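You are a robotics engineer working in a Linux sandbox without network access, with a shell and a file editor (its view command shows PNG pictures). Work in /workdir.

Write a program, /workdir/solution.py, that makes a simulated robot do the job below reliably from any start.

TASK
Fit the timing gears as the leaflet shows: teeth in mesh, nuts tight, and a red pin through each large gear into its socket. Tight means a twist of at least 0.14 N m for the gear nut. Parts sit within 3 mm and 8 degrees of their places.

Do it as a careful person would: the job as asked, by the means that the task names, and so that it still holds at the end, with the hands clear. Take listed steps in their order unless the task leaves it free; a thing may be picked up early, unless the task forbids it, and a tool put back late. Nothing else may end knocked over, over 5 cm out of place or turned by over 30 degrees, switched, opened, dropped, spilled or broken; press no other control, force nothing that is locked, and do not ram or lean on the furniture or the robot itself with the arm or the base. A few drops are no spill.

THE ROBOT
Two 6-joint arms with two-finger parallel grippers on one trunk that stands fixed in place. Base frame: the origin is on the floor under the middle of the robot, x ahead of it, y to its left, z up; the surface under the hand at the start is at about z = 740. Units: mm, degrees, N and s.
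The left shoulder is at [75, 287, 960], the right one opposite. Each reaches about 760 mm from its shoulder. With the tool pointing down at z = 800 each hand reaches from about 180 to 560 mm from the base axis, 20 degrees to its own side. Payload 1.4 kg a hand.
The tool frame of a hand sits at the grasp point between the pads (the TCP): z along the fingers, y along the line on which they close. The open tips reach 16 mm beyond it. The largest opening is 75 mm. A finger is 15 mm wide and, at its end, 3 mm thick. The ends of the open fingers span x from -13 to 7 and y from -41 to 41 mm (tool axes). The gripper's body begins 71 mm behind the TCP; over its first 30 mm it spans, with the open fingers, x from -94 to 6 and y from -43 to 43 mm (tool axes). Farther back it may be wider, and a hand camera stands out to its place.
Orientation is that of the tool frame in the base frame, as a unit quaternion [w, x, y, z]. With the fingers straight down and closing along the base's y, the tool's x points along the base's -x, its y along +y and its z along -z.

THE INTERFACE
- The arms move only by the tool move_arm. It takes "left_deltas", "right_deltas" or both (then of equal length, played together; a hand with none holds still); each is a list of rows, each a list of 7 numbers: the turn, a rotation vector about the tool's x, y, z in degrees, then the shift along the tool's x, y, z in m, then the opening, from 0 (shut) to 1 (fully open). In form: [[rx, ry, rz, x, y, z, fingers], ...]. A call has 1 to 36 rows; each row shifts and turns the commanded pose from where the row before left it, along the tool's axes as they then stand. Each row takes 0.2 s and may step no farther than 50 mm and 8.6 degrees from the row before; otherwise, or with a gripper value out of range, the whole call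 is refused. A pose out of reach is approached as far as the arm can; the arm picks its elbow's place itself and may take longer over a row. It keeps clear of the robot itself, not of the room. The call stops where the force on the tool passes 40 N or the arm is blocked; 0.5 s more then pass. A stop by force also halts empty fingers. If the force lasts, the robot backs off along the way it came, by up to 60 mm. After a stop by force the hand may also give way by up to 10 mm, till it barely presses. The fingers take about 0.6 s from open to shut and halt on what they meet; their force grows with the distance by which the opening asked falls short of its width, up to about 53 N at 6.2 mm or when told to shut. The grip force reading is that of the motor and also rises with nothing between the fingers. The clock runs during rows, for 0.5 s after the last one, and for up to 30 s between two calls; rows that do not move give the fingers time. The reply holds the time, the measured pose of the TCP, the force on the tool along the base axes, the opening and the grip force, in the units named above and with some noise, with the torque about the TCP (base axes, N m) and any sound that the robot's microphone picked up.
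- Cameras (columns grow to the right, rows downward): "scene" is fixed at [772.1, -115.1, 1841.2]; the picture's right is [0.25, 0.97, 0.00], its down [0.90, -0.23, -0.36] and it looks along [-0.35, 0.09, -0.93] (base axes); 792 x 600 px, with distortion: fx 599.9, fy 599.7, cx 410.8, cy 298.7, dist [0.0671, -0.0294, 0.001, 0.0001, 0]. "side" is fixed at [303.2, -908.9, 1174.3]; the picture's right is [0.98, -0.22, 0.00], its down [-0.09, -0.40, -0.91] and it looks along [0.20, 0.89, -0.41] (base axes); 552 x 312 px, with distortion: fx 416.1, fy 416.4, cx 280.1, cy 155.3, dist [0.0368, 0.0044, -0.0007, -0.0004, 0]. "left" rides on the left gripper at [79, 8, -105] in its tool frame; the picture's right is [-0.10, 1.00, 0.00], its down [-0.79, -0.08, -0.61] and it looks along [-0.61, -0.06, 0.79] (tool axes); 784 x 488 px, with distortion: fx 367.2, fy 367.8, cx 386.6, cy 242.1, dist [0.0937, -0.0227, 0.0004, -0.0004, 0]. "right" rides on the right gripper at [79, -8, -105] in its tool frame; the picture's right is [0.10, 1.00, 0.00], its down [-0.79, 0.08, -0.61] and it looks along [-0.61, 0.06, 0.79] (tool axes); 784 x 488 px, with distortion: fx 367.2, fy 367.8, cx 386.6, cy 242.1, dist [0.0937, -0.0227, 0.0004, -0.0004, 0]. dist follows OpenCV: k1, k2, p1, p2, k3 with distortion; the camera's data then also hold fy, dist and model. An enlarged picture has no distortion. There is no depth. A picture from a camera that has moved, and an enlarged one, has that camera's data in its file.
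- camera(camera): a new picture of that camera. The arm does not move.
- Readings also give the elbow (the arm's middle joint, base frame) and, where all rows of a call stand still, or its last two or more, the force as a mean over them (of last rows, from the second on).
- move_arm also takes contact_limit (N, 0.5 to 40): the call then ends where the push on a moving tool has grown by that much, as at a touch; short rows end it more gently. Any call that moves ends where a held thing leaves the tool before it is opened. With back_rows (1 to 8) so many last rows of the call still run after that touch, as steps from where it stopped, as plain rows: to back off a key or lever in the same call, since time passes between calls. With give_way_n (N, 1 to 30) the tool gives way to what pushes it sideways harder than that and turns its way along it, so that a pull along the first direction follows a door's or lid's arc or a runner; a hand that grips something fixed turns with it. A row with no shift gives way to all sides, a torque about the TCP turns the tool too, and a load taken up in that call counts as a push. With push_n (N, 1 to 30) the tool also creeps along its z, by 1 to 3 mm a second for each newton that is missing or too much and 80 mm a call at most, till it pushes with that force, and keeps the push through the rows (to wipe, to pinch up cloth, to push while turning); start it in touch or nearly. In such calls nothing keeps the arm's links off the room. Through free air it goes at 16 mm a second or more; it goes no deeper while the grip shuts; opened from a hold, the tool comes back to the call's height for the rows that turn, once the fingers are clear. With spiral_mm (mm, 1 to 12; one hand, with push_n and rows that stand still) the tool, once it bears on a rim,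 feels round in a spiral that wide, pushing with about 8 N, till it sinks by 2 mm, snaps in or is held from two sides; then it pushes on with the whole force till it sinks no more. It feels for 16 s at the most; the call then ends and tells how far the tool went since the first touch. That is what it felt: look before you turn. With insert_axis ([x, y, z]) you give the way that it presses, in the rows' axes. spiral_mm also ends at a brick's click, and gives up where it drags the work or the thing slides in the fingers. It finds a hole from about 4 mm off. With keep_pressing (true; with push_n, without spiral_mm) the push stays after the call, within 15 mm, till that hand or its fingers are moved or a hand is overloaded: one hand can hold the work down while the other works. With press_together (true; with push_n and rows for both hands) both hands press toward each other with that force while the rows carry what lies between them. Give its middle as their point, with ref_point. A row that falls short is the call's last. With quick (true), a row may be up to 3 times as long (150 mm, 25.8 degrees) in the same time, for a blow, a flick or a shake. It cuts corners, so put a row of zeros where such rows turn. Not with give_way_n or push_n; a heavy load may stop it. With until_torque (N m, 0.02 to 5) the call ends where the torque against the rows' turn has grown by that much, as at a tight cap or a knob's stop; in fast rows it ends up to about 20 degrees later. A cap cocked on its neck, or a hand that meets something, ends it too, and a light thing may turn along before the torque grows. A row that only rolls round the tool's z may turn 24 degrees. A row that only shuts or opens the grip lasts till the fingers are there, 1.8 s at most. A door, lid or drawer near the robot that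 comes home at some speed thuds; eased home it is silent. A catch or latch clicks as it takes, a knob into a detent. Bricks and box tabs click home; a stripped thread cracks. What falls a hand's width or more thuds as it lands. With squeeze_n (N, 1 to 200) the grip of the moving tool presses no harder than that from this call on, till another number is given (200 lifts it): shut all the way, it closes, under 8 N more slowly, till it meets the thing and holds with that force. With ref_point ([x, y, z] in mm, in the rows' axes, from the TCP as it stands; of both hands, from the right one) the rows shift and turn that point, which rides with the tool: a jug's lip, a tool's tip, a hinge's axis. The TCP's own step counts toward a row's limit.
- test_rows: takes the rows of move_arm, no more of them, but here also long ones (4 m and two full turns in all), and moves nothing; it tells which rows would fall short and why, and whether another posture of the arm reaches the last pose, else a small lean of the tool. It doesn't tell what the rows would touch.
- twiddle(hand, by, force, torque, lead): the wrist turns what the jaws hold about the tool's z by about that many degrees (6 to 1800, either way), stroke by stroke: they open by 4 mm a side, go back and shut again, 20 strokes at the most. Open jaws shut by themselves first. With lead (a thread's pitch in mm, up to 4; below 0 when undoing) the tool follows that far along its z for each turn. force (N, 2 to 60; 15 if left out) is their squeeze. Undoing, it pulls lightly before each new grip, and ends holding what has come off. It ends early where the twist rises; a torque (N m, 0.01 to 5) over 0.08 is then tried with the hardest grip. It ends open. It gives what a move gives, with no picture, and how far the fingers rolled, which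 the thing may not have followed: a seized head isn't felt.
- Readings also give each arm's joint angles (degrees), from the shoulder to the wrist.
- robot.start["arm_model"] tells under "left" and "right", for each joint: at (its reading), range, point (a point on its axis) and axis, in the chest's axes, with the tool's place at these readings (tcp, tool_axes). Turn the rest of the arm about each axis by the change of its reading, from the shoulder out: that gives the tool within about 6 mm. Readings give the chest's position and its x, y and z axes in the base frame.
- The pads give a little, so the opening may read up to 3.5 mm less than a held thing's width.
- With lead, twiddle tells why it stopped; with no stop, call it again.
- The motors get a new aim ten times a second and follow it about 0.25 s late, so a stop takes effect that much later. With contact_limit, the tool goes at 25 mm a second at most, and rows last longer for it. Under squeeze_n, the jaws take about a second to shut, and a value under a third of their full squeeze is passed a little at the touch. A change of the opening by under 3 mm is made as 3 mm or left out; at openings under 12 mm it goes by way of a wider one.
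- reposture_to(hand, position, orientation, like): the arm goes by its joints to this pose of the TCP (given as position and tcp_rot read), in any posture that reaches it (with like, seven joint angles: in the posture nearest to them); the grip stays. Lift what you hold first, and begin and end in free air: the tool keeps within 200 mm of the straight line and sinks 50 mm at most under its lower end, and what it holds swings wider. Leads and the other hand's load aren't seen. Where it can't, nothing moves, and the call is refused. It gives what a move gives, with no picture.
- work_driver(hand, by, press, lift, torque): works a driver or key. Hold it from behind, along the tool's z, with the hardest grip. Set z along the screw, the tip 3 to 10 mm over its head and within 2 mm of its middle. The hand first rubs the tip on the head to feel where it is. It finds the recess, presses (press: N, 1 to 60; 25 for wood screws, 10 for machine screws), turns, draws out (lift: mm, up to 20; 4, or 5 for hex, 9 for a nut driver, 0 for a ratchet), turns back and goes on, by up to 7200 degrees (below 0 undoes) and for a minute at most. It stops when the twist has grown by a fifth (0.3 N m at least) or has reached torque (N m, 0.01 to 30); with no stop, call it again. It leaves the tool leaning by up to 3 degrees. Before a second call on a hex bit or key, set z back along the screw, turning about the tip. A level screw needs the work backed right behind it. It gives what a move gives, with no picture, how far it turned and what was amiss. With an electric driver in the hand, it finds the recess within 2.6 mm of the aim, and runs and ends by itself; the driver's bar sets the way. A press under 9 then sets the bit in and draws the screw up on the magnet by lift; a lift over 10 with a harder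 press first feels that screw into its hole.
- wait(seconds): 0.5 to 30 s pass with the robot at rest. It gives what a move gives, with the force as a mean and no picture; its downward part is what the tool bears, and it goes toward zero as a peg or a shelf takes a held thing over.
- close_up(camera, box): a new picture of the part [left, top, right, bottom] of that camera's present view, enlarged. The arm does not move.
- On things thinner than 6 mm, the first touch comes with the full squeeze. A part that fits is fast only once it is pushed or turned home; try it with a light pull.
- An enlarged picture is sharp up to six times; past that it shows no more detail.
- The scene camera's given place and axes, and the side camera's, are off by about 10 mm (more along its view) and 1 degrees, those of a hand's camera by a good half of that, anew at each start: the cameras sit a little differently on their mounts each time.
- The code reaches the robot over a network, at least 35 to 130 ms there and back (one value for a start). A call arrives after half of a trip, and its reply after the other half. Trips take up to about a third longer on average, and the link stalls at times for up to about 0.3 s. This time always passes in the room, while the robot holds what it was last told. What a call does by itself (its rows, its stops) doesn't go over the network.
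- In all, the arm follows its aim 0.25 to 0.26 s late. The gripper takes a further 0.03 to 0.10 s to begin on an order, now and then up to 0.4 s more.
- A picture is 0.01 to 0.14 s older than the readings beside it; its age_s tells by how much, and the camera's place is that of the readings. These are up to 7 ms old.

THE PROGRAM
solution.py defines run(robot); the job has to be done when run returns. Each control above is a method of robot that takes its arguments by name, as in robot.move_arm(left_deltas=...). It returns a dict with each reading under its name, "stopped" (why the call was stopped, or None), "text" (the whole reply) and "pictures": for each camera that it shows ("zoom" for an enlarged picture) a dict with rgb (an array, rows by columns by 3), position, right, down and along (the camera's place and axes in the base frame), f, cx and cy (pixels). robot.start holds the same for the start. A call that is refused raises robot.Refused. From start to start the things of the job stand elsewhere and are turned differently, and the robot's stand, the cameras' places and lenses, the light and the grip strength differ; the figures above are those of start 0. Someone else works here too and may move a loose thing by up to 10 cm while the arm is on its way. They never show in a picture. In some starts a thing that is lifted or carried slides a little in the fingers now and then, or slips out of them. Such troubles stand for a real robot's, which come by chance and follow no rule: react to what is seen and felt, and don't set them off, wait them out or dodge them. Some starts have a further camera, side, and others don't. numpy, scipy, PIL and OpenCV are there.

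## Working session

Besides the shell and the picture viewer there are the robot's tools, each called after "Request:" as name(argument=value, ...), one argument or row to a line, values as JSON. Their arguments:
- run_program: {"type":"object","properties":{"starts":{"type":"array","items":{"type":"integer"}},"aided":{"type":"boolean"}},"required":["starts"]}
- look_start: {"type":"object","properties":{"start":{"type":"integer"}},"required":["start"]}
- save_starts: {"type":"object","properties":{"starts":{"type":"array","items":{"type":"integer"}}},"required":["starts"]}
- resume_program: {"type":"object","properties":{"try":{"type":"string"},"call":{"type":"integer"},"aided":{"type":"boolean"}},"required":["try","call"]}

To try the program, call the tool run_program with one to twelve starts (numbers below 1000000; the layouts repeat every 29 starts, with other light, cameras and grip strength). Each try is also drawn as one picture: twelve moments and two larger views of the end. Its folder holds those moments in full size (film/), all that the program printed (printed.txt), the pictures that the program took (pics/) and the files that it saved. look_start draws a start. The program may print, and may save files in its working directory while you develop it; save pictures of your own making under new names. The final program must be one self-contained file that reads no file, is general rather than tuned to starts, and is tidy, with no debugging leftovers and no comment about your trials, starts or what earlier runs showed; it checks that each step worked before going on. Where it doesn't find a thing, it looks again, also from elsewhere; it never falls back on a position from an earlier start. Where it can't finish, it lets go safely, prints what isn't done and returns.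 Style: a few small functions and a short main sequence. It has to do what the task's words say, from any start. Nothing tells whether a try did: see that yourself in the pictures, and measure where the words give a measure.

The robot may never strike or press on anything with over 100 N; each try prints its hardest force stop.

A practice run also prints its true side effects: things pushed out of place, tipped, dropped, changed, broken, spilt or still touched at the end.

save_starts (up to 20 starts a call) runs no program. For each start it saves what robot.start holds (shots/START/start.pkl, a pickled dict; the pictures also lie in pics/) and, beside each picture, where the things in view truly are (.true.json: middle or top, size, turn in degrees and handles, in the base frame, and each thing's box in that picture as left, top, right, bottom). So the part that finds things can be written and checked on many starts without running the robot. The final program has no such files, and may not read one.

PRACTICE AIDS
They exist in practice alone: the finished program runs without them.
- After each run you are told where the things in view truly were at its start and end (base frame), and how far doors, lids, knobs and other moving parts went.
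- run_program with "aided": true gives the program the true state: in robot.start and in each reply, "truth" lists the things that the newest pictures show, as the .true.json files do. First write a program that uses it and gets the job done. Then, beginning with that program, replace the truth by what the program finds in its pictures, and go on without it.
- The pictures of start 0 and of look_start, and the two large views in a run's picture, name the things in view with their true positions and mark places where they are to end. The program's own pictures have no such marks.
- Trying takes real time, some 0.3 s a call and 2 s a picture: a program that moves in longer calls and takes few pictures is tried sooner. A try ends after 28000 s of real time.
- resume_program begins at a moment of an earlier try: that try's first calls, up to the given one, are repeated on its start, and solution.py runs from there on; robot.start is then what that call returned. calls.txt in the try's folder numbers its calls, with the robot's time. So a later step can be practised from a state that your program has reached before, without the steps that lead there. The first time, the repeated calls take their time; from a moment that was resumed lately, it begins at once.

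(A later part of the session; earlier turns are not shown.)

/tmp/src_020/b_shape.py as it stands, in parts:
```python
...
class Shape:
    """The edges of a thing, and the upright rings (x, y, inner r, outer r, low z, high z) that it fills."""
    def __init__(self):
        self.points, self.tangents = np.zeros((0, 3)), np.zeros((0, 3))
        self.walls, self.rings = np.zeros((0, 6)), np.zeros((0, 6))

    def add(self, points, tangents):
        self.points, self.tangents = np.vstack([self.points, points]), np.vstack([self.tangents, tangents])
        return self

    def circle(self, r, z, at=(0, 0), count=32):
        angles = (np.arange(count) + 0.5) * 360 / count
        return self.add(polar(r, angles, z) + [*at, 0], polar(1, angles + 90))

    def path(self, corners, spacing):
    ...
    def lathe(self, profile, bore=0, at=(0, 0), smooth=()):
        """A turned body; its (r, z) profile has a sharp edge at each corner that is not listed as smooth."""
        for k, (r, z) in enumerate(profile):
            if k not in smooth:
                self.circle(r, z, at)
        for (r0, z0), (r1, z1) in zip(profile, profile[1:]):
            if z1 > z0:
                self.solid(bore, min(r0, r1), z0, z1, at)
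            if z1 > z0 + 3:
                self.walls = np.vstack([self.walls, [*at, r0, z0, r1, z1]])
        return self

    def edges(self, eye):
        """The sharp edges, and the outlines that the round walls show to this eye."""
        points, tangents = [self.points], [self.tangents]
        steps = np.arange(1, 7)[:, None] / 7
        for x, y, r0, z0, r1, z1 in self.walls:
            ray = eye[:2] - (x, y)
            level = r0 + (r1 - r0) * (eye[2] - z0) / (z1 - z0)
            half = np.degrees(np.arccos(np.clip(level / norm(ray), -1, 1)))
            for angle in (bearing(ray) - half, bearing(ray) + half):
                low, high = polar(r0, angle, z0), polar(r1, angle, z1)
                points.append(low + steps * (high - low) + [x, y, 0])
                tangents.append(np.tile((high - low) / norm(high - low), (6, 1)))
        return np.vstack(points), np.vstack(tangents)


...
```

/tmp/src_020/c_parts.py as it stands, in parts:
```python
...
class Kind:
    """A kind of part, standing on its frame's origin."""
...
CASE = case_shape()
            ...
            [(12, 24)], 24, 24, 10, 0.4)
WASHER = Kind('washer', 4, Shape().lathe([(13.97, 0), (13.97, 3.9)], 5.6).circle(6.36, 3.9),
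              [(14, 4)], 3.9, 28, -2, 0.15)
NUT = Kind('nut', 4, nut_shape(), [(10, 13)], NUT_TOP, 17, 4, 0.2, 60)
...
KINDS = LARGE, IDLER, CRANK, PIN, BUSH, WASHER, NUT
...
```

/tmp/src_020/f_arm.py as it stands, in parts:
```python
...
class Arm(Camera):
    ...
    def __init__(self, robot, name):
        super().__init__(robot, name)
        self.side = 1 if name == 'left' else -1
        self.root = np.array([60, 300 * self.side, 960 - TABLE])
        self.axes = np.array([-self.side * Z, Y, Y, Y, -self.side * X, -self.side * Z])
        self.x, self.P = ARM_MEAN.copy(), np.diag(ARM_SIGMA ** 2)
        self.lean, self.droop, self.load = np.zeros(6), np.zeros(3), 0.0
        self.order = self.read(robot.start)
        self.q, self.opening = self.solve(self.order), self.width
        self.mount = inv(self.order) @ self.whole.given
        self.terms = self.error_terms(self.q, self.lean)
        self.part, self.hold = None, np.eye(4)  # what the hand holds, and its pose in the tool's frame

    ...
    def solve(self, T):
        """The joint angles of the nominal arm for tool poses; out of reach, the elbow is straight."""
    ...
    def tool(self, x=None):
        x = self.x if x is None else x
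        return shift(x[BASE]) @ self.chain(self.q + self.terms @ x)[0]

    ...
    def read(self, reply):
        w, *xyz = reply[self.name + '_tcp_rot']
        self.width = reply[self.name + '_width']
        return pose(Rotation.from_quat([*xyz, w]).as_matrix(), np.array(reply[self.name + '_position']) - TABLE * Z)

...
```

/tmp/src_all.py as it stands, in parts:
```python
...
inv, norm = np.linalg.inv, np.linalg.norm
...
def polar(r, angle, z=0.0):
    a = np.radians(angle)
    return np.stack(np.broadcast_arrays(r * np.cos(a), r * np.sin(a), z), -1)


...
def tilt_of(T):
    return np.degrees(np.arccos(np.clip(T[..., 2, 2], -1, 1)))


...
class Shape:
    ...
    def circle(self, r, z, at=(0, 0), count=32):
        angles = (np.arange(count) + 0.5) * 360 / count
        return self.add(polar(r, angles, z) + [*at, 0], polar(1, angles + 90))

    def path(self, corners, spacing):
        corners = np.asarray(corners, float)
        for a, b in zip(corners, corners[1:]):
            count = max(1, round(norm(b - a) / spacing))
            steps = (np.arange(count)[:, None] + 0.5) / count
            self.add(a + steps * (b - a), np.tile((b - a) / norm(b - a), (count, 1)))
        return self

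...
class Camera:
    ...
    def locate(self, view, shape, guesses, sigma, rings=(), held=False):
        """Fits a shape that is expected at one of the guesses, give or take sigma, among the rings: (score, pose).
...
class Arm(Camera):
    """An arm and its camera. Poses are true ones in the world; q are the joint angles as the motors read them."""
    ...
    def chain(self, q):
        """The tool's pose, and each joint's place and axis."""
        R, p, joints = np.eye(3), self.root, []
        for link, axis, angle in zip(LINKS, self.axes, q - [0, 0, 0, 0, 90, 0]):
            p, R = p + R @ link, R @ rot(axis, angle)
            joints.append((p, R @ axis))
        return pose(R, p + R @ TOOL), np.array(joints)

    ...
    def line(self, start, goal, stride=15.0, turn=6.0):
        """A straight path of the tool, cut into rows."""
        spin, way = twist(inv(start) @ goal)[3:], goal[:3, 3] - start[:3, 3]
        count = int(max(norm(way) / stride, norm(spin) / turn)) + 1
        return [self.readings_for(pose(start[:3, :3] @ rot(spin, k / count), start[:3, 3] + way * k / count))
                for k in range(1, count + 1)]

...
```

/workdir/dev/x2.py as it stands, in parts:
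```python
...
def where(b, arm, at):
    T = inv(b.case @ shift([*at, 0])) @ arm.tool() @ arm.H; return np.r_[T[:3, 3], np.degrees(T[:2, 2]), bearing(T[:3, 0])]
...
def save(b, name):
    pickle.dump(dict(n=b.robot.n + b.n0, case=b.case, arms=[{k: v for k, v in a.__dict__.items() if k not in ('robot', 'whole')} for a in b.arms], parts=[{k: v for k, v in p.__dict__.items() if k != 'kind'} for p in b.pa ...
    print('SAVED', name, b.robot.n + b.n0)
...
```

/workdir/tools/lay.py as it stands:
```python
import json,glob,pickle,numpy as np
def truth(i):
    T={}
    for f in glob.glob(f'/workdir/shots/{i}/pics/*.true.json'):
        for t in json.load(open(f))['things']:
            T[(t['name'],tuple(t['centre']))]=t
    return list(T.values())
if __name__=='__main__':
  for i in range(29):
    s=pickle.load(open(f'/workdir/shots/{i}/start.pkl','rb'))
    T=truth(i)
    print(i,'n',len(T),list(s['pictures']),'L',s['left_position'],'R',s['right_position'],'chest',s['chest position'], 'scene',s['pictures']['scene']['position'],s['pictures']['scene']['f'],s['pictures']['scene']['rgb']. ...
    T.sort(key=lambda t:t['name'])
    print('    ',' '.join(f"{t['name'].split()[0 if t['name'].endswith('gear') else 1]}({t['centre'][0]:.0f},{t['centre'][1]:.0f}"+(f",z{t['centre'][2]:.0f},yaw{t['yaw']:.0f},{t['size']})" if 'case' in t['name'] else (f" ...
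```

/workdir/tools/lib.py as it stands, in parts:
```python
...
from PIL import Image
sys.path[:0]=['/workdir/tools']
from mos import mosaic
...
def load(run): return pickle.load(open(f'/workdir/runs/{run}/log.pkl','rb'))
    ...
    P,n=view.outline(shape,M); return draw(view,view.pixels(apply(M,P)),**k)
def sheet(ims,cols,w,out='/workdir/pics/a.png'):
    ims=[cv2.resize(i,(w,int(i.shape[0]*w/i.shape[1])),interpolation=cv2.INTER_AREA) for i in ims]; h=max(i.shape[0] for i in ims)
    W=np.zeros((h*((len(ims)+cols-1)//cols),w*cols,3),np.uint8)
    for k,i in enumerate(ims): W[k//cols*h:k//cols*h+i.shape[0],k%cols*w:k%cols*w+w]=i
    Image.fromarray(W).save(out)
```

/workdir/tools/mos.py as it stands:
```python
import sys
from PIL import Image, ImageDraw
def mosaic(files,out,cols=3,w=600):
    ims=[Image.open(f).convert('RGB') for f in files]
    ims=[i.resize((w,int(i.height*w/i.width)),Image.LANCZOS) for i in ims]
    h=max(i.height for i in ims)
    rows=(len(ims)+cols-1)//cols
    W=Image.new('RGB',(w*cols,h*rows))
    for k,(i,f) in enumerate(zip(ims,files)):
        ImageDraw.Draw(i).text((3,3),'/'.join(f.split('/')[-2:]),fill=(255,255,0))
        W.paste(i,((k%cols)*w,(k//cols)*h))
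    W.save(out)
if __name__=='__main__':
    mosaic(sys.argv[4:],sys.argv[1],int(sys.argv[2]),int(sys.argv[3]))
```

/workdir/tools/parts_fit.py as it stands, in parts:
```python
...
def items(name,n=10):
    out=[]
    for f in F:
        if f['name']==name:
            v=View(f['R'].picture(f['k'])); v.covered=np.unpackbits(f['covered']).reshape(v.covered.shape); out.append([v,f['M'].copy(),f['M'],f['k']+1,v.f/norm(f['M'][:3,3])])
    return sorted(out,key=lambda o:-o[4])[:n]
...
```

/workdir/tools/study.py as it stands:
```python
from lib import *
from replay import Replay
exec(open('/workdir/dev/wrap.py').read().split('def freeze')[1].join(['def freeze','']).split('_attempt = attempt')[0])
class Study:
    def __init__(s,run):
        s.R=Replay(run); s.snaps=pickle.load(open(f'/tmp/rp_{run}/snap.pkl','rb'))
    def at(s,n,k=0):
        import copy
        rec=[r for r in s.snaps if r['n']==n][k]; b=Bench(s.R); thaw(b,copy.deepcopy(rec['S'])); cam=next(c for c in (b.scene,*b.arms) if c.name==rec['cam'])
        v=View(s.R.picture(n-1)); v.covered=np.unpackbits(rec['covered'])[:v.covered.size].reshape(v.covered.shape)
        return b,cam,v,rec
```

```bash
cd /workdir && cat > /tmp/t.py <<'E'
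import sys; sys.path.insert(0,'/workdir/tools')
from lib import *
import collections,re
D=pickle.load(open('/workdir/runs/021_start0/body.pkl','rb'))
print(collections.Counter(re.sub(r'[\d.]+','N',d[-1])[:200] for d in D))
class R: start=pickle.load(open('/workdir/shots/0/start.pkl','rb'))
a=Arm(R,'left')
im=np.full((900,1800,3),255,np.uint8)
for r,be,z,p,dy,q,T,t in D:
    bad='short' in t; J=a.chain(q)[1][:,0]; col=(255,0,0) if bad else (0,160,0)
    for k,pt in enumerate((J[3],J[4],T[:3,3])):
        w=pt-a.root; rr=w[:2]@polar(1,-q[0])[:2]
        cv2.circle(im,(int(k*600+100+rr*1.4),int(300-w[2]*1.2)),3,col,-1)
    cv2.circle(im,(int(100+(q[1]+30)*5),int(880-(q[2]-90)*3)),3,col,-1)
    cv2.circle(im,(int(900+q[3]*3),int(880-(q[2]-90)*3)),3,col,-1)
    cv2.circle(im,(int(1500+be*3),int(880-(r-130)*1.3)),3,col,-1)
for k in range(3):
    for g in range(0,301,50): cv2.line(im,(int(k*600+100+g*1.4),0),(int(k*600+100+g*1.4),580),(0,0,0) if g==0 else (200,200,200),1)
for g in range(-200,251,50): cv2.line(im,(0,int(300-g*1.2)),(1800,int(300-g*1.2)),(0,0,0) if g==0 else (200,200,200),1)
Image.fromarray(im).save('/workdir/pics/a.png')
E
python3 /tmp/t.py
```

```text
Counter({'every row is in reach': 1004, "left hand would fall short: row N (row N: the arm would meet the robot's body; short by N mm and N degrees; no clear posture reaches the last pose from here)": 279, "left hand would fall short: row N (row N: the arm would meet the robot's body; short by N mm and N degrees; no clear posture reaches the last pose from here; it does with the tool turned by [-N, N, -N": 79, "left hand would fall short: row N (row N: the arm would meet the robot's body; short by N mm and N degrees; no clear posture reaches the last pose from here; it does with the tool turned by [-N, N, N]": 58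, "left hand would fall short: row N (row N: the arm would meet the robot's body; short by N mm and N degrees; no clear posture reaches the last pose from here; it does with the tool turned by [-N, -N, -": 24, "left hand would fall short: row N (row N: the arm would meet the robot's body; short by N mm and N degrees; no clear posture reaches the last pose from here; it does with the tool turned by [N, N, N] ": 18, "left hand would fall short: row N (row N: the arm would meet the robot's body; short by N mm and N degrees; no clear posture reaches the last pose from here; it does with the tool turned by [N, N, -N]": 15, "left hand would fall short: row N (row N: the arm would meet the robot's body; short by N mm and N degrees; another posture of the arm reaches the last pose)": 10, "left hand would fall short: row N (row N: the arm would meet the robot's body; short by N mm and N degrees; no clear posture reaches the last pose from here; it does with the tool turned by [-N, -N, N": 8, "left hand would fall short: row N (row N: the arm would meet the robot's body; short by N mm and N degrees; no clear posture reaches the last pose from here; it does with the tool turned by [N, -N, -N": 2, 'left hand would fall short: row N (row N: joint N at its end (N is at the shoulder); short by N mm and N degrees; no clear posture reaches the last pose from here)': 1, "left hand would fall short: row N (row N: the arm would meet the robot's body; short by N mm and N degrees; no clear posture reaches the last pose from here; it does with the tool turned by [N, -N, N]": 1, 'left hand would fall short: row N (row N: joint N at its end (N is at the shoulder); short by N mm and N degrees; another posture of the arm reaches the last pose)': 1})
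```

View /workdir/pics/a.png

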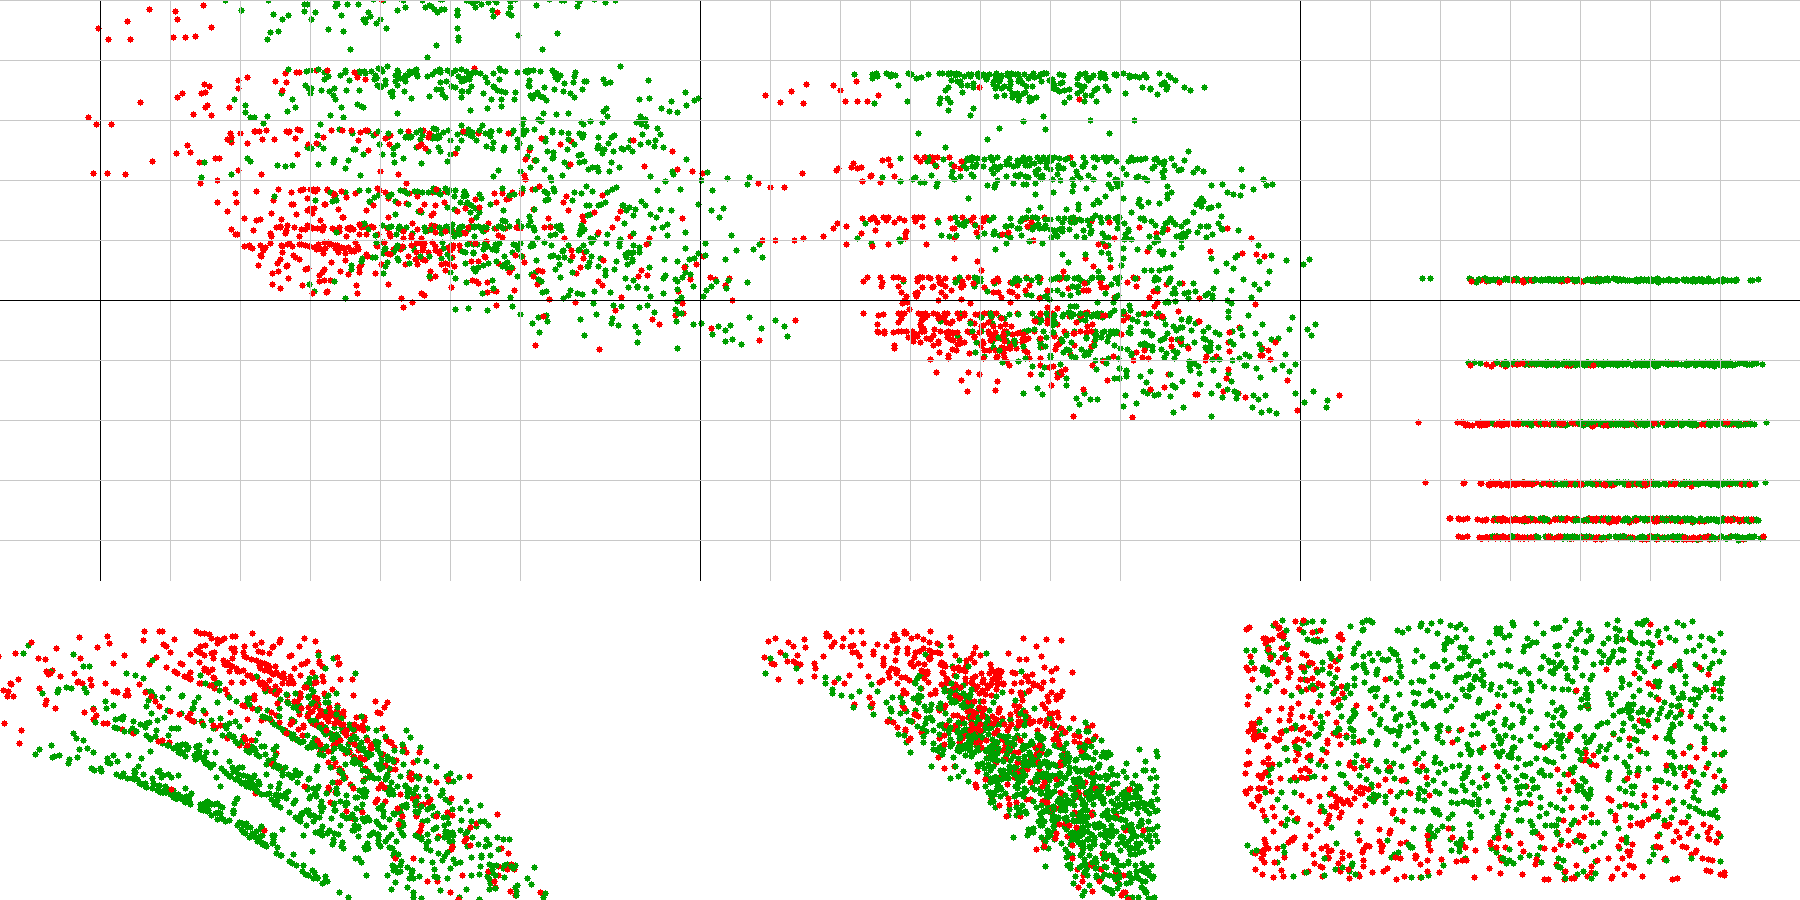

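```bash
cd /workdir && cat > /tmp/t.py <<'E'
import sys; sys.path.insert(0,'/workdir/tools')
from lib import *
from scipy.optimize import minimize
D=pickle.load(open('/workdir/runs/021_start0/body.pkl','rb'))
class R: start=pickle.load(open('/workdir/shots/0/start.pkl','rb'))
a=Arm(R,'left')
T=np.array([d[6] for d in D]); bad=np.array(['short' in d[-1] for d in D]); q=np.array([d[5] for d in D])
def pts(P): return np.einsum('nij,kj->nki',T[:,:3,:3],np.array(P,float))+T[:,None,:3,3]
def clear(v,show=False):
    X0,Y0,Z0,Rb,Z1,r1,r2,r3,r4=v
    P=pts([(-44,0,-166.2),(-44,0,-100),(79,8,-105),(0,0,0)]); r=np.array([r1,r2,r3,r4])
    box=norm(np.maximum(P-[X0,Y0,Z0],0),axis=-1)+np.minimum((P-[X0,Y0,Z0]).max(-1),0)
    cyl=np.hypot(np.maximum(norm(P[...,:2]-a.root[:2],axis=-1)-Rb,0),np.maximum(P[...,2]-Z1,0))+np.maximum(Z0-P[...,2],0)
    d=np.concatenate([box-r,cyl-r],1)
    return d if show else d.min(1)
def loss(v): return np.logaddexp(0,np.where(bad,1,-1)*clear(v)/3).mean()
best=None
for s in range(6):
    v0=np.array([130,380,200,50,280,60,60,30,30.])+np.random.default_rng(s).normal(0,10,9)
    r=minimize(loss,v0,method='Powell'); 
    if best is None or r.fun<best.fun: best=r
v=best.x; c=clear(v); print(v,best.fun,'wrong',((c<0)!=bad).sum(),'bad with clearance',np.sort(c[bad])[::-1][:25],'ok',np.sort(c[~bad])[:15])
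print(np.bincount(clear(v,1).argmin(1)[bad]))
for k in np.flatnonzero(bad&(c>8))[:25]: print(np.array(D[k][:5]),q[k],c[k].round(),D[k][-1][70:150])
E
python3 /tmp/t.py
```

```text
[147.47 425.31  98.72  43.68 251.58 -34.43 102.3   35.51  42.23] 0.1539526216481969 wrong 72 bad with clearance [96.2  72.19 25.8  16.51 12.51 10.12  9.64  9.28  8.1   7.45  7.45  6.96  6.92  6.46  6.2   5.75  4.71  4.38  4.13  3.77  3.31  3.29  3.15  3.09  2.88] ok [-25.48 -16.61 -11.58 -10.63  -9.67  -9.6   -9.29  -9.27  -8.98  -8.5   -7.71  -7.5   -7.02  -6.88  -6.79]
[  0 170  83 154   0  11  78]
[265.16 -84.21 150.    13.28  98.56] [ 83.86   1.18 118.99  61.75 103.14  98.43] 26.0 's body; short by 25.0 mm and 1.0 degrees; no clear posture reaches the last pos
[285.11 -62.4  100.   -19.81   0.  ] [62.4  37.59 89.66 72.56 90.    0.  ] 8.0 's body; short by 18.0 mm and 4.0 degrees; no clear posture reaches the last pos
[224.42  65.36 150.    31.32   0.  ] [-65.36 -31.22 146.71  33.19  90.     0.  ] 17.0 's body; short by 62.0 mm and 13.0 degrees; no clear posture reaches the last po
[187.9   41.82 100.     9.06  24.59] [-43.62 -11.35 142.97  40.02  93.5   22.54] 13.0 's body; short by 8.0 mm and 2.0 degrees; no clear posture reaches the last pose
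[220.53 -49.95  50.   -10.35   0.  ] [ 49.95  22.62 123.02  44.72  90.    -0.  ] 10.0 's body; short by 7.0 mm and 1.0 degrees; no clear posture reaches the last pose
[138.74  -3.64 100.   -37.5   73.72] [-34.08  16.75 134.77  60.31  69.03  29.96] 10.0 's body; short by 8.0 mm and 3.0 degrees; no clear posture reaches the last pose
[218.68 -84.46 220.   -14.62 -62.38] [101.16   2.83 106.38  81.13 100.4  -44.73] 96.0 's body; short by 19.0 mm and 7.0 degrees; no clear posture reaches the last pos
[200.75 -80.39 220.    -6.24 -99.87] [ 98.55 -15.64 120.12  76.42  96.17 -81.66] 72.0 the shoulder); short by 178.0 mm and 88.0 degrees; another posture of the arm re
[191.16   2.83 100.    12.39   6.39] [ -2.97 -14.17 145.08  36.77  91.34   6.1 ] 9.0 's body; short by 6.0 mm and 0.0 degrees; no clear posture reaches the last pose
```

```bash
cd /workdir && cat > /tmp/t.py <<'E'
import sys; sys.path.insert(0,'/workdir/tools')
from lib import *
from scipy.optimize import minimize
D=pickle.load(open('/workdir/runs/021_start0/body.pkl','rb')); D=[d for d in D if d[1]>-80 and 'shoulder' not in d[-1]]
class R: start=pickle.load(open('/workdir/shots/0/start.pkl','rb'))
a=Arm(R,'left')
T=np.array([d[6] for d in D]); bad=np.array(['short' in d[-1] for d in D]); q=np.array([d[5] for d in D])
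def pts(P): return np.einsum('nij,kj->nki',T[:,:3,:3],np.array(P,float))+T[:,None,:3,3]
def clear(v,show=False):
    X0,Y0,Z0,hx,hz,r1,r2,r3,zc,r4,r5=v
    P=pts([(hx,0,hz),(79,0,-105),(0,0,0)])
    box=norm(np.maximum(P-[X0,Y0,Z0],0),axis=-1)-[r1,r2,r3]
    ball=norm(P[:,:2]-[60,300,zc],axis=-1)-[r4,r5]
    d=np.concatenate([box,ball],1)
    return d if show else d.min(1)
def loss(v): return np.logaddexp(0,np.where(bad,1,-1)*clear(v)/3).mean()
best=None
for s in range(8):
    v0=np.array([147,425,100,-44,-100,100,35,42,200,150,80.])+np.random.default_rng(s).normal(0,8,11)
    r=minimize(loss,v0,method='Powell'); r=minimize(loss,r.x,method='BFGS')
    if best is None or r.fun<best.fun: best=r
v=best.x
for v in (best.x,np.round(best.x/5)*5):
    c=clear(v); print(v,loss(v),'wrong',((c<0)!=bad).sum(),'bad with clearance',np.sort(c[bad])[::-1][:12],'ok',np.sort(c[~bad])[:12])
    print(np.bincount(clear(v,1).argmin(1)[bad]))
E
python3 /tmp/t.py
```

```text
[151.54 427.41  92.88 -36.51 -38.53  79.81  36.12  34.89 208.05 -78.62  91.6 ] 0.07785745846532154 wrong 39 bad with clearance [15.17 13.3   9.41  9.    8.49  8.11  7.68  7.2   5.98  5.48  4.19  4.02] ok [-22.71 -16.28 -14.86 -11.54 -10.76  -8.09  -5.66  -5.39  -5.25  -4.37  -4.18  -3.43]
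[272  90  23   0  72]
[150. 425.  95. -35. -40.  80.  35.  35. 210. -80.  90.] 0.0800108175644284 wrong 41 bad with clearance [16.43 13.22 10.36  9.49  9.45  7.78  7.57  7.49  7.31  7.31  7.11  6.08] ok [-21.26 -14.98 -13.84 -10.53  -9.05  -7.64  -4.86  -3.73  -3.28  -3.    -2.98  -2.8 ]
[272  90  23   0  72]
```

```bash
cd /workdir && python3 - <<'E'
import re
def sub(f,a,b,n=1):
    s=open('src/'+f).read(); assert s.count(a)>=1,(f,a); assert n!=1 or s.count(a)==1,(f,a,s.count(a)); open('src/'+f,'w').write(s.replace(a,b))
# shapes
sub('b_shape.py','''        self.points, self.tangents = np.zeros((0, 3)), np.zeros((0, 3))
        self.walls, self.rings = np.zeros((0, 6)), np.zeros((0, 6))

    def add(self, points, tangents):
        self.points, self.tangents = np.vstack([self.points, points]), np.vstack([self.tangents, tangents])
        return self

    def circle(self, r, z, at=(0, 0), count=32):
        angles = (np.arange(count) + 0.5) * 360 / count
        return self.add(polar(r, angles, z) + [*at, 0], polar(1, angles + 90))
''','''        self.points, self.tangents, self.faces = np.zeros((0, 3)), np.zeros((0, 3)), np.zeros((0, 2, 3))
        self.walls, self.rings = np.zeros((0, 6)), np.zeros((0, 6))

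    def add(self, points, tangents, faces=0):
        """Adds points of edges; faces are the normals of the two surfaces that meet there."""
        self.points, self.tangents = np.vstack([self.points, points]), np.vstack([self.tangents, tangents])
        self.faces = np.vstack([self.faces, np.broadcast_to(faces, (len(points), 2, 3))])
        return self

    def circle(self, r, z, at=(0, 0), count=32, slopes=((0, 0), (0, 0))):
        angles = (np.arange(count) + 0.5) * 360 / count
        faces = np.stack([polar(dz, angles, -dr) for dr, dz in slopes], 1)
        return self.add(polar(r, angles, z) + [*at, 0], polar(1, angles + 90), faces)
''')
sub('b_shape.py','''        for k, (r, z) in enumerate(profile):
            if k not in smooth:
                self.circle(r, z, at)
''','''        slopes = [(1, 0), *np.diff(profile, axis=0), (-1, 0)]
        for k, (r, z) in enumerate(profile):
            if k not in smooth:
                self.circle(r, z, at, slopes=slopes[k:k + 2])
''')
sub('b_shape.py','''        points, tangents = [self.points], [self.tangents]
''','''        facing = np.einsum('nfi,ni->nf', self.faces, eye - self.points).max(1) >= 0
        points, tangents = [self.points[facing]], [self.tangents[facing]]
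''')
sub('c_parts.py','''WASHER = Kind('washer', 4, Shape().lathe([(13.97, 0), (13.97, 3.9)], 5.6).circle(6.36, 3.9),
              [(14, 4)], 3.9, 28, -2, 0.15)''','''WASHER = Kind('washer', 4, Shape().lathe([(13.5, 0), (13.95, 0.45), (13.95, 3.55), (13.5, 4)], 5.4).circle(6.35, 4),
              [(14, 4)], 4, 28, -2, 0.15)''')
sub('f_arm.py',"self.q, self.opening = self.solve(self.order), self.width","self.q, self.opening = self.solve(self.order), min(self.width, 75)")
E
cat > /tmp/t.py <<'E'
import sys; sys.path.insert(0,'/workdir/tools')
from study import *
S=Study('020_start0')
def mk(c,wall=14.0): return Shape().lathe([(wall-c,0),(wall,c),(wall,4-c),(wall-c,4)],5.4).circle(6.35,4)
shapes={'now':WASHER.shape,'.4':mk(.4),'.5':mk(.5),'.4/13.9':mk(.4,13.9),'.5/13.9':mk(.5,13.9)}
for n in (281,284,286,295,303,307,314,337,339,341,392,394,396):
    b,arm,v,rec=S.at(n); print(n,end=' '); x,P=arm.x.copy(),arm.P.copy()
    for k,s in shapes.items():
        arm.x,arm.P=x.copy(),P*1e-4
        sc,T=arm.locate(v,s,[rec['out'][1]],[3,3,3,2,2,.01],rec['rings'],rec['held'])
        if rec['held']: T=arm.tool()@T
        print('| %.2f'%(sc),np.round((inv(b.case)@T)[:3,3]-[26.1,71.9,0],1),'%.1f'%tilt_of(T),end=' ')
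    print()
d={}
for r in S.snaps:
    if r['S'] is None or r['n']>330 or r['name']=='other' or r['out'][0]<0.45: continue
    b,arm,v,rec=S.at(r['n'],[q for q in S.snaps if q['n']==r['n']].index(r) if 0 else 0)
    shape=CASE if rec['name']=='case' else next(k.shape for k in KINDS if k.name==rec['name'])
    sc,T=arm.locate(v,shape,rec['guesses'],rec['sigma'],rec['rings'],rec['held']); d.setdefault((rec['name'],rec['cam']=='scene'),[]).append((rec['out'][0],sc,norm((T-rec['out'][1])[:3,3])))
for k,v in d.items(): print(k,len(v),np.mean(v,0),np.min(v,0))
E
python3 /tmp/t.py
```

```text
281 | 0.81 [ -40.6 -287.8   11.1] 0.2 | 0.82 [ -40.3 -288.2   10.5] 0.2 | 0.80 [ -40.6 -287.9   11. ] 0.2 | 0.82 [ -40.8 -287.5   11.4] 0.1 | 0.74 [ -41.1 -287.2   11.8] 0.2 
284 | 0.81 [ -40.3 -288.6   10.5] 0.2 | 0.86 [ -39.7 -288.4    9.9] 0.1 | 0.79 [ -40.  -288.5   10.2] 0.2 | 0.78 [ -40.6 -288.7   10.7] 0.1 | 0.71 [ -40.9 -288.7   11.1] 0.2 
286 | 0.81 [ -40.8 -287.7   10.9] 0.1 | 0.82 [ -40.3 -287.6   10.6] 0.2 | 0.79 [ -40.8 -287.7   10.9] 0.2 | 0.78 [ -41.2 -287.8   11.1] 0.2 | 0.74 [ -41.6 -288.    11.3] 0.2 
295 | 0.77 [-0.4  0.6 67.6] 0.7 | 0.80 [-0.1  0.8 67.4] 0.6 | 0.70 [-0.4  0.5 67.6] 0.7 | 0.80 [-0.5  0.5 67.6] 0.7 | 0.71 [-0.7  0.2 67.7] 0.7 
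303 | 0.73 [-0.8  0.1 61.5] 4.0 | 0.76 [-0.6  0.3 61.4] 3.8 | 0.66 [-0.8  0.1 61.5] 4.0 | 0.76 [-0.9  0.  61.5] 4.0 | 0.63 [-1.1 -0.2 61.7] 4.1 
307 | 0.61 [ 1.   1.  45.3] 5.2 | 0.67 [ 1.6  1.5 45. ] 5.2 | 0.55 [ 1.1  1.  45.3] 5.2 | 0.65 [ 1.2  1.1 45.2] 5.3 | 0.49 [ 0.6  0.6 45.5] 5.3 
314 | 0.66 [ 1.4  0.8 41.3] 0.0 | 0.73 [ 1.8  1.1 41. ] 0.1 | 0.57 [ 1.4  0.8 41.3] 0.1 | 0.69 [ 1.1  0.5 41.5] 0.1 | 0.50 [ 0.8  0.1 41.7] 0.0 
337 | 0.68 [ 2.2  1.3 41.8] 0.5 | 0.67 [ 2.6  1.2 41.2] 0.3 | 0.59 [ 2.3  1.3 41.7] 0.4 | 0.68 [ 2.   1.4 42.1] 0.4 | 0.58 [ 1.7  1.5 42.5] 0.5 
339 | 0.70 [ 1.5  1.1 41.2] 0.3 | 0.75 [ 2.   1.1 40.6] 0.2 | 0.68 [ 1.8  1.1 40.8] 0.4 | 0.68 [ 1.3  1.1 41.5] 0.2 | 0.60 [ 1.1  1.1 41.8] 0.4 
341 | 0.74 [ 1.5  0.5 42. ] 0.2 | 0.79 [ 1.9  0.4 41.5] 0.1 | 0.75 [ 1.6  0.5 41.8] 0.2 | 0.72 [ 1.2  0.5 42.2] 0.1 | 0.65 [ 0.9  0.5 42.5] 0.2 
392 | 0.72 [ 0.1  1.5 51.8] 1.4 | 0.74 [ 0.5  1.3 51.3] 1.6 | 0.72 [ 0.2  1.4 51.7] 1.6 | 0.72 [-0.2  1.6 52.2] 1.6 | 0.65 [-0.4  1.7 52.6] 1.6 
394 | 0.78 [-0.5  0.7 51.3] 1.5 | 0.82 [-0.2  0.6 50.8] 1.6 | 0.72 [-0.3  0.7 51. ] 1.5 | 0.75 [-0.8  0.8 51.7] 1.6 | 0.64 [-1.   0.8 51.9] 1.5 
396 | 0.71 [-0.1  1.1 51.6] 1.5 | 0.75 [ 0.3  1.  51.1] 1.6 | 0.64 [ 0.1  1.  51.5] 1.5 | 0.66 [-0.4  1.1 51.9] 1.6 | 0.59 [-0.6  1.2 52.3] 1.6 Traceback (most recent call last):
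  File "/tmp/t.py", line 17, in <module>
    b,arm,v,rec=S.at(r['n'],[q for q in S.snaps if q['n']==r['n']].index(r) if 0 else 0)
                ~~~~^^^^^^^^^^^^^^^^^^^^^^^^^^^^^^^^^^^^^^^^^^^^^^^^^^^^^^^^^^^^^^^^^^^^
  File "/workdir/tools/study.py", line 9, in at
    rec=[r for r in s.snaps if r['n']==n][k]; b=Bench(s.R); thaw(b,copy.deepcopy(rec['S'])); cam=next(c for c in (b.scene,*b.arms) if c.name==rec['cam'])
                                                            ~~~~^^^^^^^^^^^^^^^^^^^^^^^^^^^
  File "<string>", line 6, in thaw
TypeError: 'NoneType' object is not subscriptable
```

```bash
cd /workdir && cat > tools/ed.py <<'E'
def sub(f,a,b,n=1):
    p='/workdir/'+(f if '/' in f else 'src/'+f); s=open(p).read(); assert s.count(a)==n,(f,a,s.count(a)); open(p,'w').write(s.replace(a,b))
def block(f,first,last,new):
    """replaces from the text first up to (not including) the text last"""
    p='/workdir/'+(f if '/' in f else 'src/'+f); s=open(p).read(); i=s.index(first); j=s.index(last,i+1) if last else len(s); open(p,'w').write(s[:i]+new+s[j:])
E
python3 - <<'E'
import sys; sys.path.insert(0,'tools')
from ed import *
sub('c_parts.py','[(13.5, 0), (13.95, 0.45), (13.95, 3.55), (13.5, 4)]','[(13.5, 0), (13.9, 0.4), (13.9, 3.6), (13.5, 4)]')
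E
cat > /tmp/t.py <<'E'
import sys; sys.path.insert(0,'/workdir/tools')
from study import *
S=Study('020_start0'); S.snaps=[r for r in S.snaps if r['S']]
d={}
for n in sorted({r['n'] for r in S.snaps if r['n']<330}):
    b,arm,v,rec=S.at(n)
    if rec['name']=='other' or rec['out'][0]<0.45: continue
    shape=CASE if rec['name']=='case' else next(k.shape for k in KINDS if k.name==rec['name'])
    sc,T=arm.locate(v,shape,rec['guesses'],rec['sigma'],rec['rings'],rec['held']); d.setdefault((rec['name'],rec['cam']=='scene'),[]).append((rec['out'][0],sc,norm((T-rec['out'][1])[:3,3])))
for k,v in d.items(): print(k,len(v),np.mean(v,0),np.min(v,0),np.max(v,0)[2])
E
python3 /tmp/t.py
```

```text
('case', True) 1 [0.85 0.86 0.  ] [0.85 0.86 0.  ] 0.00014170797562699578
('large gear', True) 2 [0.81 0.81 0.  ] [0.78 0.77 0.  ] 0.0010875465337460146
('idler gear', True) 1 [0.87 0.87 0.  ] [0.87 0.87 0.  ] 0.00031220090157579747
('crank gear', True) 1 [0.9 0.9 0. ] [0.9 0.9 0. ] 0.002090757280591483
('pin', True) 4 [0.85 0.86 0.01] [0.81 0.83 0.  ] 0.030729688447946626
('bush', True) 1 [0.93 0.93 0.  ] [0.93 0.93 0.  ] 0.0007432204360273494
('washer', True) 8 [0.86 0.79 0.83] [0.72 0.73 0.3 ] 1.3723521466279756
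('nut', True) 8 [0.78 0.78 0.  ] [0.7 0.7 0. ] 0.0
('case', False) 50 [0.82 0.82 0.  ] [0.68 0.68 0.  ] 0.0002698500552040095
('bush', False) 11 [0.84 0.87 0.05] [0.79 0.8  0.02] 0.08555788715163791
('large gear', False) 24 [0.87 0.87 0.02] [0.8 0.8 0. ] 0.2748446897958091
('idler gear', False) 16 [0.89 0.89 0.01] [0.86 0.86 0.  ] 0.01587509390597125
('crank gear', False) 11 [0.74 0.74 0.  ] [0.66 0.65 0.  ] 0.007270424869393682
('washer', False) 8 [0.82 0.77 1.06] [0.73 0.67 0.63] 1.401764543972008
```

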